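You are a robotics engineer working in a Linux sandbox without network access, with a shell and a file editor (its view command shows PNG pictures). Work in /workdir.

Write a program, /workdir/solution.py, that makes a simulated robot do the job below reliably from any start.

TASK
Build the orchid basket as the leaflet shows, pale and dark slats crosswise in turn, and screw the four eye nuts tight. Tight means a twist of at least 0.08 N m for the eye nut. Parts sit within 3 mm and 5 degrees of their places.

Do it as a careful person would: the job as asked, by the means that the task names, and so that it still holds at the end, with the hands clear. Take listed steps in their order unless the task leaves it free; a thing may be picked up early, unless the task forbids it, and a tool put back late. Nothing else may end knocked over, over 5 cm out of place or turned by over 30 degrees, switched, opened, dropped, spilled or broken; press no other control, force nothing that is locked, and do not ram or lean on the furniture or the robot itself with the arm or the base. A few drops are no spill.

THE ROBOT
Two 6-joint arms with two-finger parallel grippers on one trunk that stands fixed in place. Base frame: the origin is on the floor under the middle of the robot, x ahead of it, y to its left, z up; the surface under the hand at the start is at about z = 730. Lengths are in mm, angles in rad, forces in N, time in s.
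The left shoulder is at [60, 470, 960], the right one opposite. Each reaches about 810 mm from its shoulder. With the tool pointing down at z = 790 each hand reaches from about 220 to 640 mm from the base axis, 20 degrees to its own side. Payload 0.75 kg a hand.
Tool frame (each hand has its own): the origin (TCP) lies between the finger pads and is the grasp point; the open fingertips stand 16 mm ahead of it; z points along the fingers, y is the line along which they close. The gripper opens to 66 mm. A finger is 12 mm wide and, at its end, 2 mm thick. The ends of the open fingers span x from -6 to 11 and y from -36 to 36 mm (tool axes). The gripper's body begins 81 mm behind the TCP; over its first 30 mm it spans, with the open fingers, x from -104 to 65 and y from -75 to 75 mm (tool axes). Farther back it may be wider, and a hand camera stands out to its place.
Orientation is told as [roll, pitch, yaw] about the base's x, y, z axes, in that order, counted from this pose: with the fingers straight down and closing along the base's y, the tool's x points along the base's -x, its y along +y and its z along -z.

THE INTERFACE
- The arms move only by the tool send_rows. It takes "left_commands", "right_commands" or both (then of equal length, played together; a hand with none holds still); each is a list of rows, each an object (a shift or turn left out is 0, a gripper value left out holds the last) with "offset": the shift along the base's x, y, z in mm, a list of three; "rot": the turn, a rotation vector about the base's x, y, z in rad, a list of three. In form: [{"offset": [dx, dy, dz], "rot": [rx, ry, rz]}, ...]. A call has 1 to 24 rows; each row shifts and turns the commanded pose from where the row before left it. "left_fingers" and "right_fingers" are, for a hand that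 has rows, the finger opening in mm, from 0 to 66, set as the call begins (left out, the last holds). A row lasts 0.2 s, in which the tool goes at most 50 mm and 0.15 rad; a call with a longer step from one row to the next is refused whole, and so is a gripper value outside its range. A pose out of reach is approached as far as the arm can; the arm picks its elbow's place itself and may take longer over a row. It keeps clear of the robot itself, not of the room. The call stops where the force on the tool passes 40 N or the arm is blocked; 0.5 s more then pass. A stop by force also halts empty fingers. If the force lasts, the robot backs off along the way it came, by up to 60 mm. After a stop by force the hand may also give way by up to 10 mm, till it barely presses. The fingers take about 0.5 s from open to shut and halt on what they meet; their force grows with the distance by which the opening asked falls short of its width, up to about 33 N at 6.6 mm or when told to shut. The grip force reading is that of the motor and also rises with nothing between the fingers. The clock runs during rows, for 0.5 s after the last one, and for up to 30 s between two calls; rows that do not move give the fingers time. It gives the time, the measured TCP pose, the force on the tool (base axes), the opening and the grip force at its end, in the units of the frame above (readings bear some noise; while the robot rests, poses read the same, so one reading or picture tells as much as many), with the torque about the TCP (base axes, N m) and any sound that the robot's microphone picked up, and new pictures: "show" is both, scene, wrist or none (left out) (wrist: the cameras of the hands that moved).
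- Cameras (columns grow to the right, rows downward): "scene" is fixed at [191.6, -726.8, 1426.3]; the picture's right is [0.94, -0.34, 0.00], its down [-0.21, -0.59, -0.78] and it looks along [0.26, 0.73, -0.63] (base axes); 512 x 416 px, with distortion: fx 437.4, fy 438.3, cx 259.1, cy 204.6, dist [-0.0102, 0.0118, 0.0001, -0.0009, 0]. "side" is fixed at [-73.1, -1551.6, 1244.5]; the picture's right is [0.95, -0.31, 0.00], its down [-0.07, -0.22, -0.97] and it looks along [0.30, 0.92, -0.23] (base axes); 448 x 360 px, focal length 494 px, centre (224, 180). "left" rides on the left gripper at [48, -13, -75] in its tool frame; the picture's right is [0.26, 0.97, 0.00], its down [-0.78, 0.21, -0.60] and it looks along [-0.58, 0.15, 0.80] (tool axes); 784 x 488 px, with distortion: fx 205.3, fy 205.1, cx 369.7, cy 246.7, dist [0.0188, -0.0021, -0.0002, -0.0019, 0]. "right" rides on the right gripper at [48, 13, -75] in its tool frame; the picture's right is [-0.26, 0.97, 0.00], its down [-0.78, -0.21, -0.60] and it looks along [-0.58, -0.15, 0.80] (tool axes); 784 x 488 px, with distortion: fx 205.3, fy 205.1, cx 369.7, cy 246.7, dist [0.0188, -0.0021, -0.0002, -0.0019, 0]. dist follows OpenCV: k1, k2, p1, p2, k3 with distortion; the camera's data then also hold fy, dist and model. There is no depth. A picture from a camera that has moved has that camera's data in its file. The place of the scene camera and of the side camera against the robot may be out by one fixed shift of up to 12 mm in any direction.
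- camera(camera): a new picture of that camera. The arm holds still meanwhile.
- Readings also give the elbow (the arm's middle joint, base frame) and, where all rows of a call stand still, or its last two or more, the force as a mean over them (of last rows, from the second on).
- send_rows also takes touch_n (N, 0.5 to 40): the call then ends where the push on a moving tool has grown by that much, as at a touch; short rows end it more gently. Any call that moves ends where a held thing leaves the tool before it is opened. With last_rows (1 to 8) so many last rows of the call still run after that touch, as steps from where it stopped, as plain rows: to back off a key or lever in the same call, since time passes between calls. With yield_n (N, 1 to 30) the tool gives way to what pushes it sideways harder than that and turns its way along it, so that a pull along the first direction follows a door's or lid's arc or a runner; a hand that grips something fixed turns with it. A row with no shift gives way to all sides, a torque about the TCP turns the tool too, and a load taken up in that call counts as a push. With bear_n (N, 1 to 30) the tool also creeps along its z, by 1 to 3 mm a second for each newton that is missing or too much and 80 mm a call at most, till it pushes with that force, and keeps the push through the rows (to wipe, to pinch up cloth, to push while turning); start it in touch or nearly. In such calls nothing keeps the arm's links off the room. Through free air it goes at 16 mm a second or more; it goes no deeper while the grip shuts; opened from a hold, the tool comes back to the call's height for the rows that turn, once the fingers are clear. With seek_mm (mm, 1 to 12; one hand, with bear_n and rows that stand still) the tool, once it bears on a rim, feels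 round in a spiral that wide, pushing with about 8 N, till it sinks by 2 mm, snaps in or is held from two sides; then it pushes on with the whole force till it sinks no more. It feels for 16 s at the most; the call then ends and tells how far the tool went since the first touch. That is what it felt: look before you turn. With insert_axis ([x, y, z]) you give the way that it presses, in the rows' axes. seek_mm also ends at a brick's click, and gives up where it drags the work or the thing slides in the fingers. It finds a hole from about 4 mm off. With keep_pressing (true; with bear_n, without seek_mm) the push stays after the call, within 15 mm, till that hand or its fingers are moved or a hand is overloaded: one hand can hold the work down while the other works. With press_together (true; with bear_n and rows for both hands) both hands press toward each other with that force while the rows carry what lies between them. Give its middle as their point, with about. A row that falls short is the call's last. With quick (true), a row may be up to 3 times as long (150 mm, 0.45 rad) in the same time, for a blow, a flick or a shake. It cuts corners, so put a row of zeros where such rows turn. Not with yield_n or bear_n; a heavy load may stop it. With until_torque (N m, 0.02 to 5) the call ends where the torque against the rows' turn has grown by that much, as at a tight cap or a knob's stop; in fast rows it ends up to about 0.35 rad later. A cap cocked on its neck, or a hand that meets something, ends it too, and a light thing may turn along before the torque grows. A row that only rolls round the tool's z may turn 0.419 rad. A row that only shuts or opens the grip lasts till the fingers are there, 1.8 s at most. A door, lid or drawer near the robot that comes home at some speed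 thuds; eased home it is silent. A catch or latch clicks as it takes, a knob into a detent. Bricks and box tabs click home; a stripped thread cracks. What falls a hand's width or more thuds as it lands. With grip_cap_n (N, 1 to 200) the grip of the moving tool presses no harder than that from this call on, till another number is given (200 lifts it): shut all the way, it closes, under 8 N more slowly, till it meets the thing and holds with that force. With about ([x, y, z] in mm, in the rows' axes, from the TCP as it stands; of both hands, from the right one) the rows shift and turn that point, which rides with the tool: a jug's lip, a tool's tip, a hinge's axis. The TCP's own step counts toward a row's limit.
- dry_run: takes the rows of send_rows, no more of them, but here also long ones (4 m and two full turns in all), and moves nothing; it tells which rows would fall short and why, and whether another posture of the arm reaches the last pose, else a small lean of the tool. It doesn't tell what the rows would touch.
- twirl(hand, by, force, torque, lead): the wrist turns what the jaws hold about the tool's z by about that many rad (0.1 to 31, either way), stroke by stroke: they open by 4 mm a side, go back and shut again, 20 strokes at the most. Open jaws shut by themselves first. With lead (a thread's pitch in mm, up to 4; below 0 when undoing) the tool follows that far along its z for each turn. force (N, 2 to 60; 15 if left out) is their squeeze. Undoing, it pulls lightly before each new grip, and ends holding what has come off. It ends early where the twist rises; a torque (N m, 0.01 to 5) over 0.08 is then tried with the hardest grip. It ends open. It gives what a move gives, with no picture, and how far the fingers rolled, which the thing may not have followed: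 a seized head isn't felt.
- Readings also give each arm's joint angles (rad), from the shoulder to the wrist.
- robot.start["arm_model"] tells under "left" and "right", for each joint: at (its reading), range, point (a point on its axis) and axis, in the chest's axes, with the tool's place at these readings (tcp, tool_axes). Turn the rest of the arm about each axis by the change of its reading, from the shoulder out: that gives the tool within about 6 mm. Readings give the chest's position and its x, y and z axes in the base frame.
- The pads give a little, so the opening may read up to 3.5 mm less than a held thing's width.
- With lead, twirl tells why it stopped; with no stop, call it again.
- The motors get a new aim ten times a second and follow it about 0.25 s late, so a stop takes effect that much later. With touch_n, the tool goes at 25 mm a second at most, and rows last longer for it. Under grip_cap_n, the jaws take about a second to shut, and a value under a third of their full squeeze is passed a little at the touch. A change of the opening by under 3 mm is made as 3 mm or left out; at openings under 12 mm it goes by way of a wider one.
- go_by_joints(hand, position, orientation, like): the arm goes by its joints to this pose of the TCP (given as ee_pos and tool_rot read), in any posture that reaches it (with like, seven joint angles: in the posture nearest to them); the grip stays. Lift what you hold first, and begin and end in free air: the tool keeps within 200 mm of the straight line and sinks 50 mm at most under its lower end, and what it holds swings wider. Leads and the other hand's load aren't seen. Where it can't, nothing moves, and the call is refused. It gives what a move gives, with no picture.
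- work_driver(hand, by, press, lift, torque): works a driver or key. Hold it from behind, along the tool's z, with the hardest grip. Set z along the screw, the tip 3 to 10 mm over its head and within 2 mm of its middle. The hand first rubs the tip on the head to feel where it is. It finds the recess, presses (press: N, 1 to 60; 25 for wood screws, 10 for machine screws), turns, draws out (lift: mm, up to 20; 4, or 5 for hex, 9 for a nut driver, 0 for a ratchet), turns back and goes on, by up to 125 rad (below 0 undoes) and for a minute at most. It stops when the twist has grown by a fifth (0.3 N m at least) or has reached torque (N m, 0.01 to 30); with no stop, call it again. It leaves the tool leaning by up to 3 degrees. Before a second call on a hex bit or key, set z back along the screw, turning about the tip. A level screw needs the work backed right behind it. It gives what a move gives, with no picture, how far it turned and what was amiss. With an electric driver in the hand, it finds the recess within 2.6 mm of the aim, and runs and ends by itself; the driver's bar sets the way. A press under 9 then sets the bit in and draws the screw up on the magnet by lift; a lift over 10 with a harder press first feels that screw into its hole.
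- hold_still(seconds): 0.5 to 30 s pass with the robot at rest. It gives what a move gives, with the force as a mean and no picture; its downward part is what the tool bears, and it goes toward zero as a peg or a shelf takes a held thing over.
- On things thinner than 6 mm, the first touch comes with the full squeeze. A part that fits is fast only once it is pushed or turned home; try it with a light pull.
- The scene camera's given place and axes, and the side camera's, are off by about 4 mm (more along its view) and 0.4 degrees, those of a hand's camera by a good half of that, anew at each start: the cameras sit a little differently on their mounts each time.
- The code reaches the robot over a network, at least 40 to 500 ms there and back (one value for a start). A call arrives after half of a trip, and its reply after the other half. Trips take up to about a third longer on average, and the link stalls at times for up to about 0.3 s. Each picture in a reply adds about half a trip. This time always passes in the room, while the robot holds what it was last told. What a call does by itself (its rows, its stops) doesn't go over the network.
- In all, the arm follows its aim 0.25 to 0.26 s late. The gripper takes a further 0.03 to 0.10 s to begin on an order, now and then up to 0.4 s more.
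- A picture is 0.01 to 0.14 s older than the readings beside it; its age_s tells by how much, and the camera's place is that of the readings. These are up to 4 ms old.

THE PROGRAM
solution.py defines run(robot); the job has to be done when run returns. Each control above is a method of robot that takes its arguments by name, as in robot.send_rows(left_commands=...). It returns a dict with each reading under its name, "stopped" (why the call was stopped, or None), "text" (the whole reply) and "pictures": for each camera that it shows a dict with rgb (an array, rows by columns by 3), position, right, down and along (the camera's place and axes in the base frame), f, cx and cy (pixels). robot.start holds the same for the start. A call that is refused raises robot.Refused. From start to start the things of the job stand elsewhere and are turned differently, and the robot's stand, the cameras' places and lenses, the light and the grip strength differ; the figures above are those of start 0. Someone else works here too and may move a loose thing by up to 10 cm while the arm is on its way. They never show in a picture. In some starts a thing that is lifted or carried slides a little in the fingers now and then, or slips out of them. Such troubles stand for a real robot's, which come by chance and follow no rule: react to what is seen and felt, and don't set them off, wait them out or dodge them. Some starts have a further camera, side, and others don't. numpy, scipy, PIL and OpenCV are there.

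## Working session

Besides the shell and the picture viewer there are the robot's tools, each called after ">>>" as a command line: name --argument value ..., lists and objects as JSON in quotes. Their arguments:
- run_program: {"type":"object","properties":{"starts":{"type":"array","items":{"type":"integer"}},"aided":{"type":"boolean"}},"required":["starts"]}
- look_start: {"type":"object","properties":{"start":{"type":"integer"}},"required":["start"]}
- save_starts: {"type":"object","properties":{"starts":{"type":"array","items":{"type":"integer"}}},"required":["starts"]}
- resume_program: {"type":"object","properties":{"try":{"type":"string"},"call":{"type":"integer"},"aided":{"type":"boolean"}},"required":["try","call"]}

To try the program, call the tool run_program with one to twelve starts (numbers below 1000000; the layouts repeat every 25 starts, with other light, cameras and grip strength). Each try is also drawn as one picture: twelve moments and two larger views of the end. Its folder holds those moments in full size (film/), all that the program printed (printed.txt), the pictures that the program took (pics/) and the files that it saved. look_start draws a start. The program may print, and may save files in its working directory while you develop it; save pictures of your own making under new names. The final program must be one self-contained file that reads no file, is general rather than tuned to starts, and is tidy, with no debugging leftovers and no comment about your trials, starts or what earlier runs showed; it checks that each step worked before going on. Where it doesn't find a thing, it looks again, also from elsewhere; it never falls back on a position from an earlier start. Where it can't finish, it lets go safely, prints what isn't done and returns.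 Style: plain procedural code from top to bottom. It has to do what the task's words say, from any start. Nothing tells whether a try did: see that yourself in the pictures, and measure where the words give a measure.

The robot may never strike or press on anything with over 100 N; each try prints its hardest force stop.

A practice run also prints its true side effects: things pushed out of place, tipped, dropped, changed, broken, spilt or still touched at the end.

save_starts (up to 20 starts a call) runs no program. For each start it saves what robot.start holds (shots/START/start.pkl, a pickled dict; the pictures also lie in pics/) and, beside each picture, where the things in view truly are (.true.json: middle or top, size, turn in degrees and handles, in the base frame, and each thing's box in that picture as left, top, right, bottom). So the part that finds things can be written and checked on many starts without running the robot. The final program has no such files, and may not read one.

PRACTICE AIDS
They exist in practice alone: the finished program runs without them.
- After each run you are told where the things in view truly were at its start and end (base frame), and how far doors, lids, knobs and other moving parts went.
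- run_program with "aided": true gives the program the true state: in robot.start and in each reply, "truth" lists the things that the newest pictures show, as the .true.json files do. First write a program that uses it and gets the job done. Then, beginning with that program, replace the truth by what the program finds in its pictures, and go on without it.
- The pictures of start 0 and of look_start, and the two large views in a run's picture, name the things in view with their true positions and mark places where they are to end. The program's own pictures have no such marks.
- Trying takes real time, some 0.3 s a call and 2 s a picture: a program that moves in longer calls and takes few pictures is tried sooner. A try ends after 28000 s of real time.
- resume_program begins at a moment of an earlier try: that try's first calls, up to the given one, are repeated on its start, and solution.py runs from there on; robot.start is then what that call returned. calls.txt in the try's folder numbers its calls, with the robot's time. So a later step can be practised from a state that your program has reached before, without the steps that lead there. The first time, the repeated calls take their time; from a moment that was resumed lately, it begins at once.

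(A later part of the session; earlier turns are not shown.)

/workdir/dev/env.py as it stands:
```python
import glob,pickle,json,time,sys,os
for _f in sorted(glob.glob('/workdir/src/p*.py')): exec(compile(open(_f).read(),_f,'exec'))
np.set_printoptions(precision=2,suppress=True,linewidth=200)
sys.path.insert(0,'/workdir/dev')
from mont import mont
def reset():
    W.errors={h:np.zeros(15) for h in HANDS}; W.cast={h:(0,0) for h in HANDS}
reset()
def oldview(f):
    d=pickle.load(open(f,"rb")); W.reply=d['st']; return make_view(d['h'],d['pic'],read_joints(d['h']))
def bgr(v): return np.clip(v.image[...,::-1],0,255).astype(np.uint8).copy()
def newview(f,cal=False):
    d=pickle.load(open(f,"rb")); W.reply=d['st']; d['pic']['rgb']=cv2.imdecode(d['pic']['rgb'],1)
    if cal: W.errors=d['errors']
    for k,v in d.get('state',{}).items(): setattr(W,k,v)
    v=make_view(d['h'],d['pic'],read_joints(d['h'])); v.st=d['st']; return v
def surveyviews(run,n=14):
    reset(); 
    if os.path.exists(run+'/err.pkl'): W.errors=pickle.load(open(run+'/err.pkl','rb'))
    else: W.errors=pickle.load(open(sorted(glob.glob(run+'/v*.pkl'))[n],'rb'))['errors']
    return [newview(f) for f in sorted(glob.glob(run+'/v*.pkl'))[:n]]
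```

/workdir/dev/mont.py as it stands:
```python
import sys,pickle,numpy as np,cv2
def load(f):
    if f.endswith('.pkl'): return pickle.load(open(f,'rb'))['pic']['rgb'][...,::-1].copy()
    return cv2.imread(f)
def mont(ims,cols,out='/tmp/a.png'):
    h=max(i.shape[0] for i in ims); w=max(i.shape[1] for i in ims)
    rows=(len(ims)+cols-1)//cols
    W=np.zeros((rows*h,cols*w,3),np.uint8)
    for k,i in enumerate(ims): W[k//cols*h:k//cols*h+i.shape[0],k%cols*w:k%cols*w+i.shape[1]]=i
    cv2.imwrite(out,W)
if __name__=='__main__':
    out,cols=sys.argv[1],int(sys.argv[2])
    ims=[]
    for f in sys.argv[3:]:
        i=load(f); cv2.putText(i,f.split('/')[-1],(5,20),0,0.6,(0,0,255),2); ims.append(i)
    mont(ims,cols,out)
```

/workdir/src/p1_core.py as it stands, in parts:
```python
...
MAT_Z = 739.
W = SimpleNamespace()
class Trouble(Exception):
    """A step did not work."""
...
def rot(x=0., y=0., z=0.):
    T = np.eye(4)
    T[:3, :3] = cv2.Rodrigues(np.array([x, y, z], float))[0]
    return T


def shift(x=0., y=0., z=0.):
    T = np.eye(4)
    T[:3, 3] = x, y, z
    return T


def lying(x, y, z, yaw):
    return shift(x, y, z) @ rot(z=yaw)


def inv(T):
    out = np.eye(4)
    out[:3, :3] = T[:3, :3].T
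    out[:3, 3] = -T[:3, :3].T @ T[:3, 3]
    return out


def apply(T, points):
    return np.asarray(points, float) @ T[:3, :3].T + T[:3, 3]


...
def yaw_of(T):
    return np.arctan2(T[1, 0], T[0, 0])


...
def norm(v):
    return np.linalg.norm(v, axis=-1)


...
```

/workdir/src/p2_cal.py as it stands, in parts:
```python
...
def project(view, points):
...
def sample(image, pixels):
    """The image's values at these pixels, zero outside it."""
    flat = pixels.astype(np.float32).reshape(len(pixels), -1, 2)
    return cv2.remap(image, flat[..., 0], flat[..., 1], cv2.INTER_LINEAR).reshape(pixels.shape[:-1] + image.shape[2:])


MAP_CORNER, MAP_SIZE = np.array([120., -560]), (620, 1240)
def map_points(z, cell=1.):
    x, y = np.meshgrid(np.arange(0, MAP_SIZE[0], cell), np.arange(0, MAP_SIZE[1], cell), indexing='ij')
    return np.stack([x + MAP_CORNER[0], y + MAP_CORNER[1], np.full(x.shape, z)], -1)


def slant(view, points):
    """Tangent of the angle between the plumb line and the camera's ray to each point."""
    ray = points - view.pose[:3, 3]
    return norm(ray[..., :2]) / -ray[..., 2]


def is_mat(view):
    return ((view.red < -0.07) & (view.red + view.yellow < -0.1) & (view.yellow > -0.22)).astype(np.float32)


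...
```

View /tmp/a.png

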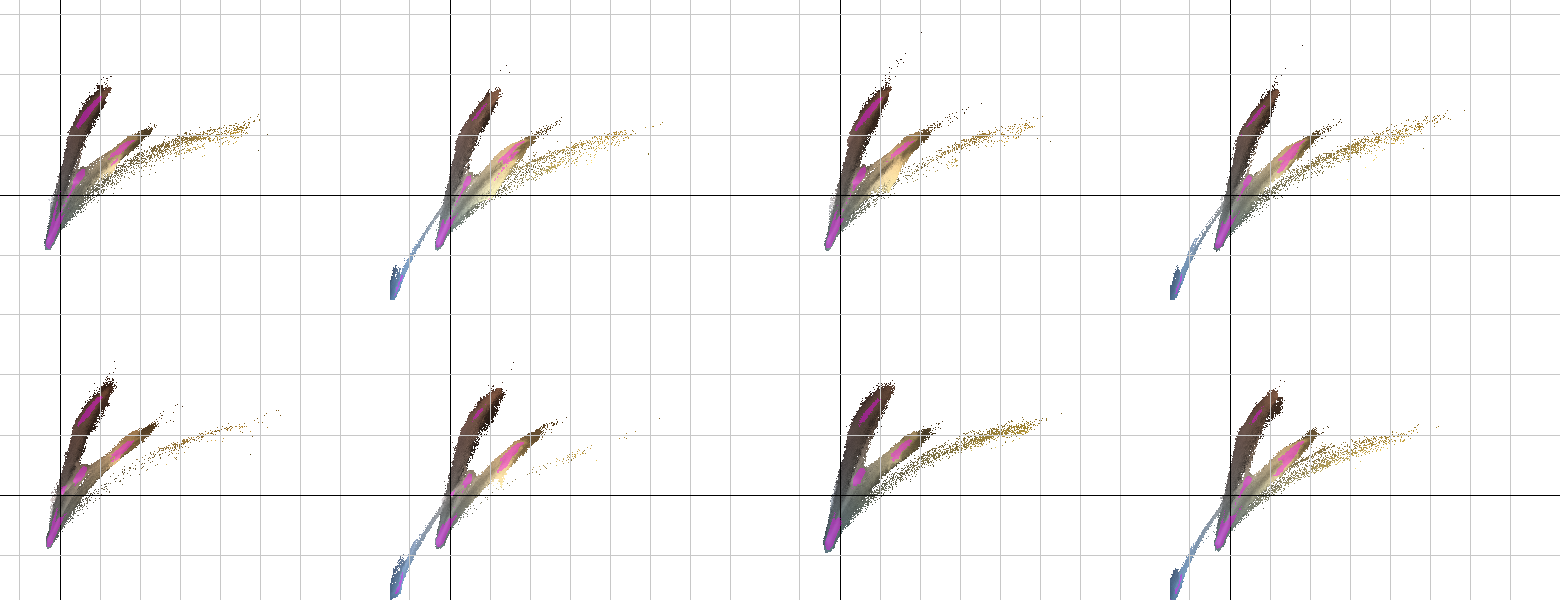

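View /tmp/b.png

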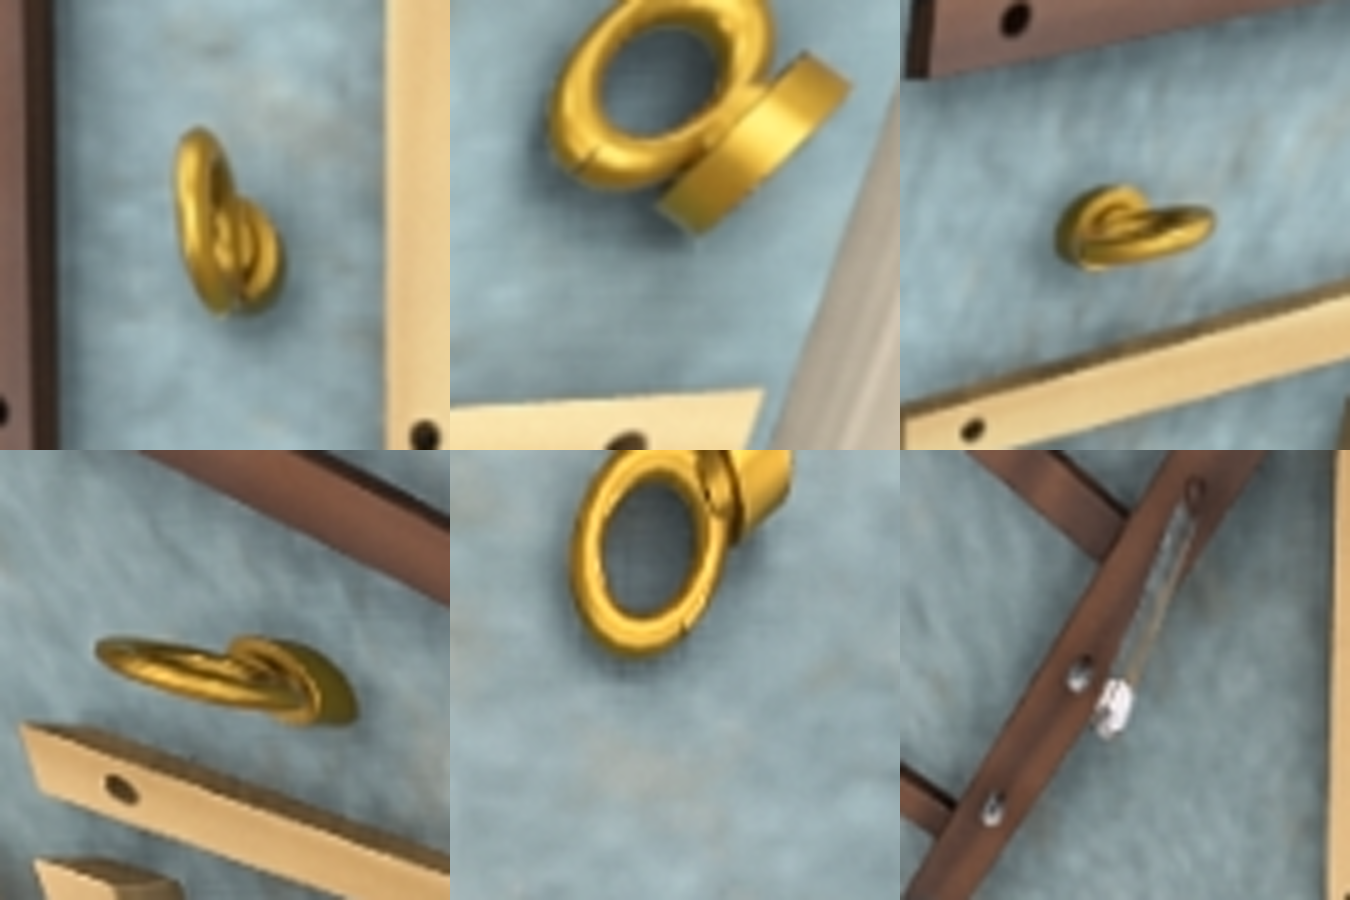

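```bash
cd /workdir/src; cat > p3_see.py <<'E'


# ---------------------------------------------------------------- the parts

SLAT = np.array([90., 8, 7])
HOLE, HOLE_RADIUS, ROD_TOP = 72., 3., 119.
TIE = np.array([6., 64, 3])
COLLAR_RADIUS, COLLAR_HEIGHT, RING_CENTRE, RING_RADIUS, RING_WIRE = 9., 12., 26., 12., 3.
NUT_DROOP = np.arctan2(COLLAR_RADIUS - RING_WIRE, RING_CENTRE + RING_RADIUS - COLLAR_HEIGHT)


def block(kind, pose, half=SLAT, holes=True):
    return SimpleNamespace(kind=kind, pose=pose, half=half, holes=holes)


def moved(T, blocks):
    return [block(b.kind, T @ b.pose, b.half, b.holes) for b in blocks]


BASE = ([block('dark', shift(0, y, 7), holes=False) for y in (-HOLE, HOLE)]
        + [block('dark', shift(x, 0, TIE[2]), TIE, False) for x in (-48, 48)])
LAYERS = [[block('pale', lying(x, 0, 21, np.pi / 2)) for x in (-24, 24)]] + [
    [block('dark', shift(0, side, 21 + 14 * n)) if n % 2 else block('pale', lying(side, 0, 21 + 14 * n, np.pi / 2))
     for side in (-HOLE, HOLE)] for n in range(7)]
RODS = np.array([[x, y, 0] for x in (-HOLE, HOLE) for y in (-HOLE, HOLE)])


def nut_beads():
    """The eye nut as balls (x, y, z, radius): origin under its collar, ring in the x-z plane."""
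    a = np.linspace(0, 2 * np.pi, 40, endpoint=False)
    c, s, one = np.cos(a), np.sin(a), np.ones(40)
    ring = np.c_[RING_RADIUS * c, 0 * c, RING_CENTRE + RING_RADIUS * s, RING_WIRE * one]
    rims = [np.c_[(COLLAR_RADIUS - 1.5) * c, (COLLAR_RADIUS - 1.5) * s, z * one, 1.5 * one]
            for z in (1.5, COLLAR_HEIGHT - 1.5)]
    core = np.c_[(COLLAR_RADIUS - 4.5) * c, (COLLAR_RADIUS - 4.5) * s, COLLAR_HEIGHT / 2 * one, 4.5 * one][::3]
    return np.concatenate([ring, core] + rims)


def nut_lying(x, y, yaw):
    """The collar's open end is at x, y; the ring lies toward yaw."""
    return (lying(x, y, MAT_Z + COLLAR_RADIUS * np.cos(NUT_DROOP) + COLLAR_HEIGHT * np.sin(NUT_DROOP), yaw)
            @ rot(y=np.pi / 2 + NUT_DROOP) @ rot(z=np.pi / 2))


def standing(nut_pose):
    return nut_pose[2, 2] > 0.9


def basket():
    return moved(W.base, BASE + W.built)


def loose_slats(but=None):
    return [block(t.kind, t.pose) for t in W.things if t.kind != 'nut' and t is not but]


# ---------------------------------------------------------------- fitting parts to pictures

def share_of(view, kind):
    """How far each pixel has the colour of this kind of thing, from 0 to 1."""
    def ramp(value, low, high):
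        return np.clip((value - low) / (high - low), 0, 1)

    dark = ramp(view.red - 0.75 * view.yellow, 0.02, 0.1) * ramp(view.red, 0.05, 0.13)
    brass = ramp(view.yellow - 1.6 * view.red, 0.15, 0.27) * ramp(view.yellow, 0.12, 0.42) * ramp(view.image[..., 2], 165, 135)
    pale = ramp(view.yellow, 0.13, 0.21) * (1 - dark) * (1 - brass)
    return {'dark': dark, 'nut': brass, 'pale': pale}[kind]


def cast_rays(eye, ways, blocks):
    """For each ray the kind of the first block that it meets, and after how many times its length."""
    nearest, kinds = np.full(len(ways), np.inf), np.full(len(ways), 'none')
    for b in blocks:
        start, local = apply(inv(b.pose), eye), ways @ b.pose[:3, :3] + 1e-12
        one, other = (-b.half - start) / local, (b.half - start) / local
        enter, leave = np.minimum(one, other).max(1), np.maximum(one, other).min(1)
        hit = (enter < leave) & (enter > 0) & (enter < nearest)
        nearest[hit], kinds[hit] = enter[hit], b.kind
    return kinds, nearest


def outline(b, eye):
    """Points on the block's outline as seen from the eye, the edge's way there, and a way into the block."""
    seen_from, found = apply(inv(b.pose), eye), []
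    for axis in range(3):
        i, j = (axis + 1) % 3, (axis + 2) % 3
        along = np.linspace(2.5 - b.half[axis], b.half[axis] - 2.5, max(2, int(b.half[axis] / 2.5)) + 2 * (axis == 1))
        for si, sj in ((-1, -1), (-1, 1), (1, -1), (1, 1)):
            if (si * seen_from[i] > b.half[i]) != (sj * seen_from[j] > b.half[j]):
                rows = np.zeros((len(along), 10))
                rows[:, [i, j, 3 + axis, 6 + i, 6 + j]] = si * b.half[i], sj * b.half[j], 1, -si, -sj
                rows[:, axis] = along
                found.append(rows)
    if b.holes:
        a = np.arange(16) * np.pi / 8
        out, face = np.c_[np.cos(a), np.sin(a), 0 * a], np.sign(seen_from[2]) * b.half[2]
        found += [np.c_[out * HOLE_RADIUS + [x, 0, face], -out[:, 1], out[:, 0], 0 * a, out, 1 + 0 * a] for x in (-HOLE, HOLE)]
    rows = np.concatenate(found)
    return apply(b.pose, rows[:, :3]), rows[:, 3:6] @ b.pose[:3, :3].T, rows[:, 6:9] @ b.pose[:3, :3].T, rows[:, 9] > 0


def visible_edges(view, blocks, others):
    """Outline points of the blocks where the picture should change colour, and the colour mix that shows it."""
    eye = view.pose[:3, 3]
    outlines = [outline(b, eye) for b in blocks]
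    points, along, inward, hole = (np.concatenate(x) for x in zip(*outlines))
    kinds = np.concatenate([[b.kind] * len(o[0]) for b, o in zip(blocks, outlines)])
    pixels, ray = project(view, points), points - eye
    out = np.cross(along, ray)
    out *= (-np.sign((out * inward).sum(1)) / (norm(out) + 1e-9))[:, None]
    out /= (norm(project(view, points + 0.1 * out) - pixels) * 10 + 1e-9)[:, None]
    height, width = view.free.shape
    good = ((sample(view.free, pixels) > 0.99) & (norm(ray) < 430) & (ray @ view.pose[:3, 2] > 15)
            & (np.abs(pixels - [width / 2, height / 2]) < [width / 2 - 5, height / 2 - 5]).all(1))
    points, along, hole, kinds, ray, out = (x[good] for x in (points, along, hole, kinds, ray, out))
    scene = blocks + others
    good = cast_rays(eye, ray, scene)[1] > 1 - 1 / norm(ray)
    inner, near, far = (cast_rays(eye, ray + step * out, scene)[0] for step in (-2.5, 0.5, 3))
    good &= hole | ((inner == kinds) & (near == far) & (near != kinds))
    mix = np.where((hole | (near == 'none'))[:, None], [1, 0, -0.8], np.where(kinds == 'pale', 1, -1)[:, None] * [0, 1, 0])
    return SimpleNamespace(points=points[good], along=along[good], out=out[good], mix=mix[good], hole=hole[good])


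def seek_edges(view, edges, motion, reach):
    """Looks across each outline point, moved so, for the real edge; gives it, the way out, and whether it is there."""
    points = apply(motion, edges.points)
    pixels = project(view, points)
    along = project(view, points + 0.2 * edges.along) - pixels
    along /= norm(along)[:, None] + 1e-9
    out = np.c_[-along[:, 1], along[:, 0]]
    out *= np.sign(((project(view, points + edges.out) - pixels) * out).sum(1))[:, None]
    steps = np.arange(-reach - 2, reach + 2.1, 0.5)
    line = pixels[:, None] + steps[:, None] * out[:, None]
    sideways = (along * ~edges.hole[:, None])[:, None]
    profile = (sum(sample(view.image, line + k * sideways) for k in (-1.5, 0, 1.5)) / 3 * edges.mix[:, None]).sum(2)
    drop, steps = profile[:, :-4] - profile[:, 4:], steps[2:-2]
    peak = (drop[:, 1:-1] >= drop[:, :-2]) & (drop[:, 1:-1] >= drop[:, 2:])
    k = (drop[:, 1:-1] * peak * np.exp(-0.8 * (steps[1:-1] / reach) ** 2)).argmax(1) + 1
    before, top, after = (drop[np.arange(len(k)), k + d] for d in (-1, 0, 1))
    offset = steps[k] + np.clip(0.25 * (before - after) / np.minimum(before - 2 * top + after, -1e-6), -0.5, 0.5)
    found = pixels + out * offset[:, None]
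    there = (top > 7) & (top >= before) & (top >= after) & (sample(view.free, found + 2 * out) > 0.5)
    return found, out, there, offset


def nudged(T, x):
    """T shifted by x[:3] and turned by x[3:], both in its own axes."""
    return T @ shift(*x[:3]) @ rot(*x[3:])


ON_MAT = np.array([20, 20, 0.1, 0.001, 0.001, 0.2])


def fit_blocks(views, T, blocks, others, spread=ON_MAT, reaches=(8, 5, 3, 2, 2)):
    """Moves the blocks as one from pose T onto the pictures' edges.

    Gives the pose, the share of the outline that is met, and the pose's uncertainty."""
    x, met, doubt = np.zeros(6), 0., spread
    for step, reach in enumerate(reaches):
        now = nudged(T, x * spread)
        if step in (0, len(reaches) - 2):
            drawn, all_edges = now, [(view, visible_edges(view, moved(now, blocks), others)) for view in views]
        data, offsets = [], []
        for view, edges in all_edges:
            if len(edges.points):
                found, out, there, offset = seek_edges(view, edges, now @ inv(drawn), reach)
                offsets.append(np.where(there, offset, 9))
                there &= ~edges.hole | (reach <= 5)
                data.append((view, apply(inv(drawn), edges.points[there]), found[there], out[there]))
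        if sum(len(d[1]) for d in data) < 12:
            return T, 0., spread
        met, scale = np.mean(np.abs(np.concatenate(offsets)) < 1), max(0.5, reach / 4)

        def misfit(x):
            pose = nudged(T, x * spread)
            gaps = np.concatenate([((project(view, apply(pose, points)) - found) * out).sum(1)
                                   for view, points, found, out in data]) / scale
            return np.r_[np.sign(gaps) * np.sqrt(np.log1p(gaps ** 2)), x]

        result = least_squares(misfit, x, max_nfev=8)
        x, doubt = result.x, np.sqrt(np.diag(np.linalg.inv(result.jac.T @ result.jac))) * spread
    return nudged(T, x * spread), met, doubt


def nut_patch(view, T, others, size=30):
    """The rays around a nut at T that nothing hides, and how much brass each shows."""
    eye, centre = view.pose[:3, 3], apply(T, [0, 0, 20])
    ahead = (centre - eye) / norm(centre - eye)
    across = np.cross(ahead, view.pose[:3, 1])
    across /= norm(across)
    a, b = (g.reshape(-1, 1) for g in np.meshgrid(*[np.arange(-size, size + 0.1, size / 30)] * 2))
    points = (centre + a * across + b * np.cross(ahead, across))[np.hypot(a, b)[:, 0] <= size]
    pixels, ways = project(view, points), points - eye
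    clear = (sample(view.free, pixels) > 0.99) & (cast_rays(eye, ways, others)[1] > 1) & (ahead @ view.pose[:3, 2] > 0.2)
    return eye, (ways / norm(ways)[:, None])[clear], sample(share_of(view, 'nut'), pixels)[clear]


def nut_cover(T, eye, ways, blur):
    """How far a nut at T covers each ray."""
    beads = nut_beads()
    centres = apply(T, beads[:, :3]) - eye
    gap = (np.sqrt(np.maximum((centres ** 2).sum(1) - (ways @ centres.T) ** 2, 0)) - beads[:, 3]).min(1)
    return 0.5 - 0.5 * np.tanh(gap / blur)


def fit_nut(patches, T, spread, blurs=(2., 0.7)):
    """Moves a nut from pose T, in the base's axes, onto the brass; gives the pose and their overlap."""
    brass = np.concatenate([patch[2] for patch in patches])
    if brass.sum() < 30:
        return T, 0.
    centre = shift(*apply(T, [0, 0, 18]))

    def pose(x):
        return nudged(centre, x * spread) @ inv(centre) @ T

    def cover(x, blur):
        return np.concatenate([nut_cover(pose(x), eye, ways, blur) for eye, ways, _ in patches])

    x = np.zeros(6)
    for blur in blurs:
        x = least_squares(lambda x: np.r_[cover(x, blur) - brass, x], x, max_nfev=8).x
    drawn = cover(x, blurs[-1])
    return pose(x), np.minimum(drawn, brass).sum() / np.maximum(drawn, brass).sum()


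NUT_ON_MAT = np.array([10, 10, 0.3, 0.01, 0.01, 1.])


def find_nut(views, x, y, others):
    """The pose of a nut that lies or stands near x, y, and how well it fits."""
    spot = np.array([x, y, MAT_Z + 8])
    patches = [nut_patch(view, shift(x, y, MAT_Z - 8), others, 36) for view in sorted(views, key=lambda v: norm(v.pose[:3, 3] - spot))]
    patches = [patch for patch in patches if len(patch[1]) > 2000][:3]
    if not patches:
        return shift(*spot), 0.
    rough = [(eye, ways[::5], brass[::5]) for eye, ways, brass in patches]
    yaws = np.arange(6) * np.pi / 3
    guesses = [nut_lying(x - 19 * np.cos(a), y - 19 * np.sin(a), a) for a in yaws] + [lying(x, y, MAT_Z, a) for a in yaws[:3]]
    best = max((fit_nut(rough, T, NUT_ON_MAT, (3., 1.)) for T in guesses), key=lambda fit: fit[1])
    return fit_nut(patches, best[0], NUT_ON_MAT, (0.7,))


# ---------------------------------------------------------------- finding parts

def top_view(views, kind, top, bottom, hidden_by=()):
    """A map, in cells of 2 mm, of where this colour fills the heights from bottom to top."""
    total, weights = 0, 0.01
    upper, lower = map_points(top, 2), map_points(bottom, 2)
    for view in views:
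        share, high, low = share_of(view, kind), project(view, upper), project(view, lower)
        weight = (sample(view.free, high) * sample(view.free, low) > 0.99) * np.exp(-2 * slant(view, upper) ** 2)
        seen = weight > 0.02
        weight[seen] *= cast_rays(view.pose[:3, 3], upper[seen] - view.pose[:3, 3], hidden_by)[1] > 1
        total, weights = total + np.minimum(sample(share, high), sample(share, low)) * weight * seen, weights + weight * seen
    return (total / weights).astype(np.float32)


def matches(chart, blocks, least):
    """Places (x, y, yaw) where the map shows these blocks' footprint, best first."""
    cells = np.stack(np.meshgrid(*[np.arange(-130, 131, 2.)] * 2, indexing='ij') + [np.zeros((131, 131))], -1)
    best, turned = np.zeros(chart.shape), np.zeros(chart.shape)
    for yaw in np.arange(90) * np.pi / 90:
        gap = np.min([(np.abs(apply(inv(rot(z=yaw) @ b.pose), cells))[..., :2] - b.half[:2]).max(-1) for b in blocks], 0)
        inside, around = gap < -1, (gap > 1.5) & (gap < 6)
        score = cv2.filter2D(chart, -1, (inside / inside.sum() - around / around.sum()).astype(np.float32))
        turned[score > best] = yaw
        best = np.maximum(best, score)
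    peaks = np.argwhere((best > least) & (best == cv2.dilate(best, np.ones((7, 7)))))
    return [(*(2 * p + MAP_CORNER), turned[tuple(p)]) for p in sorted(peaks, key=lambda p: -best[tuple(p)])]


def nearest_views(views, T, count=5):
    def worth(view):
        points = apply(T, [[-80, 0, 0], [0, 0, 0], [80, 0, 0]])
        return (sample(view.free, project(view, points)) / norm(points - view.pose[:3, 3]) ** 2).sum()
    return sorted(views, key=worth)[-count:]


def overlaps(T, blocks):
    """Tells whether most of a slat at T lies within these blocks."""
    points = apply(T, np.outer(np.linspace(-85, 85, 18), [1, 0, 0]))
    inside = sum((np.abs(apply(inv(b.pose), points)) < b.half + 3).all(1) for b in blocks)
    return np.mean(inside > 0) > 0.3


def find_basket(views):
    """Sets W.base from the topmost whole layer's footprint."""
    level = [b for b in BASE + W.built[:len(W.built) // 2 * 2]]
    top = max(b.pose[2, 3] for b in level)
    level = BASE if top < 10 else [b for b in level if b.pose[2, 3] == top]
    chart = top_view(views, level[0].kind, MAT_Z + top + 6, MAT_Z + top - 5)
    fits = []
    for x, y, yaw in matches(chart, level, 0.3)[:4]:
        for T in (lying(x, y, MAT_Z, yaw), lying(x, y, MAT_Z, yaw + np.pi))[:1 + len(W.built) % 2]:
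            fits.append(fit_blocks(nearest_views(views, T), T, BASE + W.built, []))
    T, met, _ = max(fits, key=lambda fit: fit[1], default=(None, 0, None))
    print('basket', [round(f[1], 2) for f in fits])  #D
    if met < 0.5:
        raise Trouble('the base is not to be seen')
    W.base = T


def find_things(views):
    """Sets W.things to the loose slats and nuts in these views."""
    W.things, built = [], basket()
    for kind in ('pale', 'dark'):
        chart = top_view(views, kind, MAT_Z + 13, MAT_Z + 2, built[4:])
        for x, y, yaw in matches(chart, [block(kind, shift())], 0.35):
            T = lying(x, y, MAT_Z + SLAT[2], yaw)
            if not overlaps(T, built + loose_slats()):
                T, met, _ = fit_blocks(nearest_views(views, T), T, [block(kind, shift())], built + loose_slats(), reaches=(5, 3, 2, 2))
                print(kind, T[:3, 3], round(np.degrees(yaw_of(T)), 1), round(met, 2))  #D
                if met > 0.45 and not overlaps(T, built + loose_slats()):
                    W.things.append(SimpleNamespace(kind=kind, pose=T))
    chart = cv2.GaussianBlur(top_view(views, 'nut', MAT_Z + 8, MAT_Z + 8, built[4:]), (0, 0), 6)
    for peak in np.argwhere((chart > 0.12) & (chart == cv2.dilate(chart, np.ones((15, 15))))):
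        T, met = find_nut(views, *(2 * peak + MAP_CORNER), built + loose_slats())
        print('nut', T[:3, 3], T[:3, 2], round(met, 2), chart[tuple(peak)])  #D
        if met > 0.4 and all(norm(t.pose[:3, 3] - T[:3, 3]) > 8 for t in W.things):
            W.things.append(SimpleNamespace(kind='nut', pose=T))


def find_mat(views):
    """Sets W.mat to each map cell's distance inward from the mat's edge."""
    points, total, weights = map_points(MAT_Z, 2), 0, 0.01
    for view in views:
        pixels = project(view, points)
        weight = (sample(view.free, pixels) > 0.99) * np.exp(-2 * slant(view, points) ** 2)
        total, weights = total + sample(is_mat(view), pixels) * weight, weights + weight
    mat = cv2.morphologyEx((total / weights > 0.6).astype(np.uint8), cv2.MORPH_OPEN, np.ones((3, 3), np.uint8))
    _, labels, stats, _ = cv2.connectedComponentsWithStats(mat)
    cells = np.argwhere(np.isin(labels, [n for n in range(1, len(stats)) if stats[n, cv2.CC_STAT_AREA] > 400]))
    (x, y), sizes, angle = cv2.minAreaRect((2 * cells + MAP_CORNER).astype(np.float32))
    W.mat = block('mat', lying(x, y, MAT_Z, np.radians(angle)), np.r_[sizes, 0] / 2)
E
cd ..; cat >> dev/env.py <<'E'
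def draw(v,blocks=(),others=(),nuts=(),k=2):
    im=cv2.resize(bgr(v),None,fx=k,fy=k,interpolation=cv2.INTER_CUBIC)
    f=lambda p:(int((p[0]+.5)*k),int((p[1]+.5)*k))
    if blocks:
        e=visible_edges(v,list(blocks),list(others))
        if len(e.points):
            q,o,th,off=seek_edges(v,e,np.eye(4),2)
            for p,t,d in zip(project(v,e.points),th,off): cv2.circle(im,f(p),1,(0,255,0) if t and abs(d)<.5 else (0,255,255) if t and abs(d)<1 else (0,0,255),-1)
    for T in nuts:
        b=nut_beads()
        for p in project(v,apply(T,b[:,:3])): cv2.circle(im,f(p),1,(255,0,0),-1)
    return im
E
cat > /tmp/t5.py <<'E'
exec(open('/workdir/dev/env.py').read())
for s in(0,3,9,20):
    vs=surveyviews(f'runs/008_start{s}'); W.built=[]
    t=time.time(); find_basket(vs); print(W.base[:3,3],np.degrees(yaw_of(W.base)),time.time()-t); find_things(vs); find_mat(vs); print(time.time()-t,len(W.things),W.mat.pose[:3,3],W.mat.half,yaw_of(W.mat.pose))
    if s==3: mont([draw(vs[i],basket()+loose_slats(),nuts=[t.pose for t in W.things if t.kind=='nut'])[:560] for i in(8,9,11)],1)
E
python3 /tmp/t5.py
```

```text
Traceback (most recent call last):
  File "/tmp/t5.py", line 4, in <module>
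    t=time.time(); find_basket(vs); print(W.base[:3,3],np.degrees(yaw_of(W.base)),time.time()-t); find_things(vs); find_mat(vs); print(time.time()-t,len(W.things),W.mat.pose[:3,3],W.mat.half,yaw_of(W.mat.pose))
                   ~~~~~~~~~~~^^^^
  File "/workdir/src/p3_see.py", line 293, in find_basket
    for x, y, yaw in matches(chart, level, 0.3)[:4]:
                     ~~~~~~~^^^^^^^^^^^^^^^^^^^
  File "/workdir/src/p3_see.py", line 260, in matches
    cells = np.stack(np.meshgrid(*[np.arange(-130, 131, 2.)] * 2, indexing='ij') + [np.zeros((131, 131))], -1)
                     ~~~~~~~~~~~~~~~~~~~~~~~~~~~~~~~~~~~~~~~~~~~~~~~~~~~~~~~~~~~~^~~~~~~~~~~~~~~~~~~~~~~~
TypeError: can only concatenate tuple (not "list") to tuple
```

View /tmp/a.png

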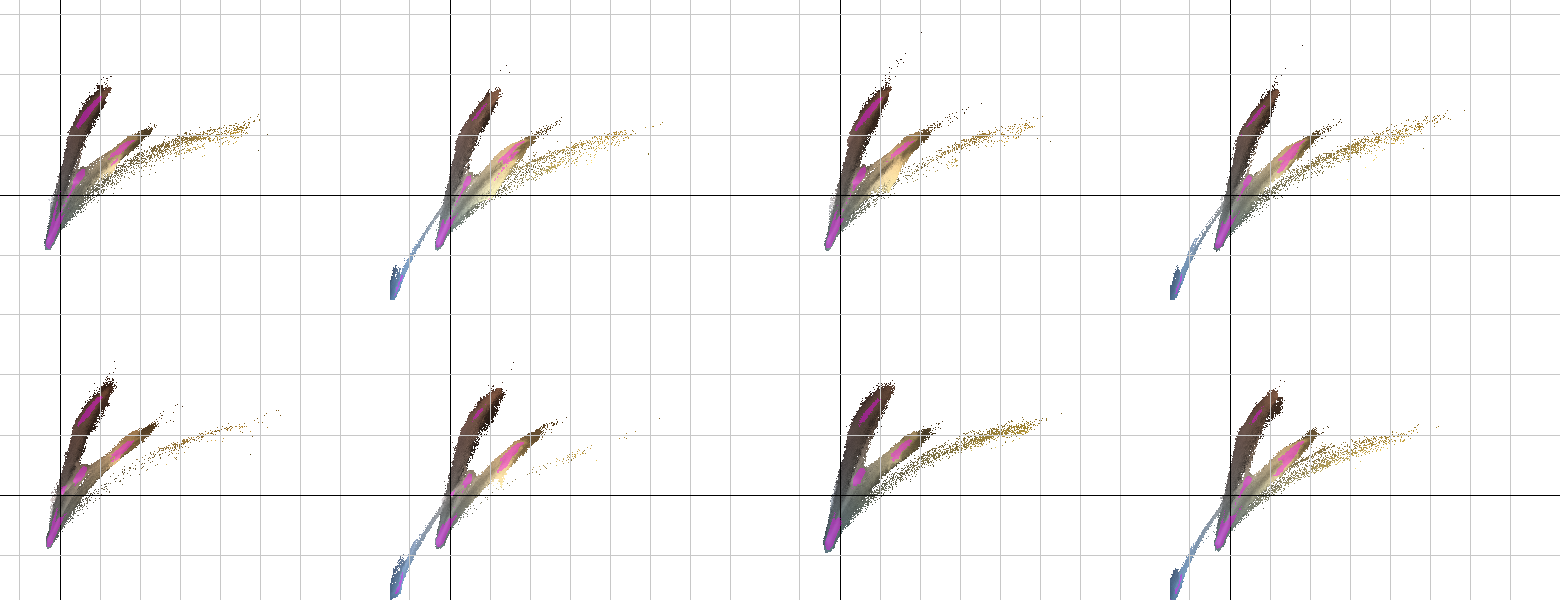

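```bash
cd /workdir; sed -i "s/cells = np.stack(np.meshgrid(\*\[np.arange(-130, 131, 2.)\] \* 2, indexing='ij') + \[np.zeros((131, 131))\], -1)/cells = np.moveaxis(np.mgrid[-130:131:2, -130:131:2, :1][..., 0], 0, -1)/" src/p3_see.py; python3 /tmp/t5.py
```

```text
basket [np.float64(0.53), np.float64(0.28), np.float64(0.24), np.float64(0.53)]
[495.59  34.85 738.78] 90.53507846798692 2.111929178237915
pale [ 528.91 -285.87  746.3 ] 0.7 0.95
pale [521.94 356.02 746.19] 0.6 0.94
pale [ 528.34 -242.05  746.45] 0.5 0.83
pale [ 529.25 -330.05  746.3 ] 0.6 0.9
pale [438.96 180.17 746.25] -0.4 0.87
pale [429.24 438.22 745.95] 174.7 0.88
pale [521.54 400.15 746.04] 0.6 0.92
pale [ 527.52 -154.12  746.13] 0.5 0.89
pale [ 399.2  -233.26  746.09] 99.2 0.96
pale [362.67  33.29 745.98] 90.6 0.85
dark [522.43 312.03 745.98] 0.6 0.75
dark [522.97 268.03 745.83] 0.6 0.59
dark [523.6  224.07 745.76] 0.6 0.65
dark [ 529.64 -374.54  745.98] 0.5 0.85
dark [ 527.04 -110.26  745.82] 0.5 0.71
dark [318.5   32.75 745.83] 90.7 0.65
nut [ 298.41 -317.21  750.25] [ 0.58  0.78 -0.25] 0.68 0.39473057
nut [ 326.44 -101.47  749.88] [ 0.31  0.93 -0.22] 0.63 0.39422646
nut [344.99 354.64 750.14] [ 0.89 -0.39 -0.24] 0.63 0.34518528
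nut [555.73 170.03 750.37] [ 0.31 -0.92 -0.25] 0.59 0.37277544
14.550103664398193 20 [459.62  34.14 739.  ] [169.22 428.57   0.  ] 0.012986282957985519
basket [np.float64(0.6), np.float64(0.29), np.float64(0.6), np.float64(0.36)]
[499.54  33.21 738.75] 139.57721372698416 2.093027114868164
pale [ 520.07 -291.7   746.3 ] -0.2 0.9
pale [ 520.16 -247.93  746.46] -0.3 0.86
pale [522.35 348.56 746.41] -0.1 0.87
pale [ 519.68 -335.58  746.37] -0.2 0.79
pale [403.39 356.77 745.93] 92.5 0.86
pale [ 405.4  -202.28  745.91] 88.6 0.87
pale [ 520.7  -160.24  746.04] -0.4 0.91
pale [358.81  28.69 745.84] 89.8 0.81
pale [521.89 172.76 746.36] -0.2 0.87
pale [522.48 436.94 746.33] 0.2 0.93
dark [522.33 304.64 746.1 ] -0.2 0.78
dark [522.24 260.68 746.06] -0.2 0.64
dark [522.05 216.83 746.15] -0.2 0.66
dark [ 519.31 -380.27  746.02] -0.4 0.81
dark [314.72  29.23 745.73] 90.0 0.62
dark [ 323.29 -195.86  745.7 ] 82.6 0.7
nut [334.37 162.59 750.39] [ 0.83  0.5  -0.25] 0.68 0.4129713
nut [367.91 379.24 750.71] [-0.52  0.82 -0.25] 0.54 0.39199024
nut [ 365.2  -239.94  738.46] [ 0.01 -0.01  1.  ] 0.75 0.3142152
nut [ 604.62 -213.99  750.67] [-0.69  0.68 -0.24] 0.64 0.4307737
14.897303581237793 20 [456.13  28.62 739.  ] [427.23 168.96   0.  ] 1.5671730961318437
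basket [np.float64(0.59), np.float64(0.32), np.float64(0.59), np.float64(0.59)]
[439.89  30.82 738.61] 90.05767739228565 1.9326708316802979
pale [ 470.46 -289.93  745.58] 0.1 1.0
pale [ 470.38 -246.12  745.57] 0.2 0.77
pale [ 470.43 -334.04  745.79] 0.2 0.83
pale [318.2  -22.58 745.97] 101.5 0.87
pale [ 427.42 -205.35  745.61] 172.4 0.86
pale [469.5  175.82 745.81] 0.0 0.84
pale [ 470.14 -158.15  746.  ] 0.1 0.88
pale [469.15 395.67 745.89] -0.1 0.91
pale [441.16 439.6  745.95] 6.9 0.89
pale [483.1  358.6  745.89] 3.6 0.84
dark [469.48 263.87 745.46] -0.1 0.64
dark [469.3  308.12 745.81] 0.0 0.8
dark [469.57 220.55 745.67] 0.3 0.63
dark [ 470.59 -377.92  745.83] 0.2 0.78
dark [ 470.1  -114.45  745.78] 0.2 0.72
dark [263.04  30.35 745.91] 90.2 0.83
nut [ 258.19 -221.1   750.56] [-0.4  -0.88 -0.25] 0.67 0.40043908
nut [269.21 -88.95 750.74] [-0.97  0.04 -0.26] 0.68 0.38943386
nut [281.81 186.8  750.67] [ 0.71 -0.66 -0.25] 0.67 0.40587023
nut [288.03 414.39 750.6 ] [ 0.95  0.19 -0.25] 0.53 0.37720942
13.365762948989868 20 [404.  30. 739.] [428. 168.   0.] 1.5707963267948966
basket [np.float64(0.54), np.float64(0.22), np.float64(0.54), np.float64(0.54)]
[487.91  35.26 738.75] 90.81499537623615 1.91935396194458
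pale [ 494.53 -198.13  746.61] 3.5 0.88
pale [ 523.55 -329.83  746.51] 0.9 0.89
pale [ 522.86 -285.76  746.76] 0.9 0.93
pale [ 522.24 -241.74  746.72] 0.9 0.81
pale [512.47 400.53 745.52] 0.7 0.79
pale [511.8  444.14 745.57] 0.6 0.7
pale [ 521.11 -153.92  746.28] 0.8 0.87
pale [512.98 356.86 745.6 ] 0.8 0.71
pale [355.06  33.2  746.14] 90.8 0.86
pale [515.86 181.02 745.66] 0.9 0.83
dark [ 524.47 -374.05  745.94] 0.8 0.74
dark [512.54 313.08 745.43] 0.8 0.6
dark [513.48 269.33 745.6 ] 1.1 0.48
dark [310.89  32.35 746.08] 91.0 0.69
dark [442.79 -82.66 745.8 ] 2.7 0.71
dark [608.43  65.5  745.98] 93.4 0.33
nut [ 287.8  -115.84  750.98] [ 0.9   0.38 -0.23] 0.57 0.3657446
nut [ 326.97 -304.41  750.44] [ 0.27  0.93 -0.26] 0.64 0.3785729
nut [400.17 306.14 750.14] [-0.33 -0.92 -0.22] 0.63 0.3656015
nut [493.82 237.72 750.01] [-0.28 -0.93 -0.25] 0.67 0.3758986
13.294861555099487 19 [452.57  33.83 739.  ] [169.45 429.25   0.  ] 0.0161276323068426
```

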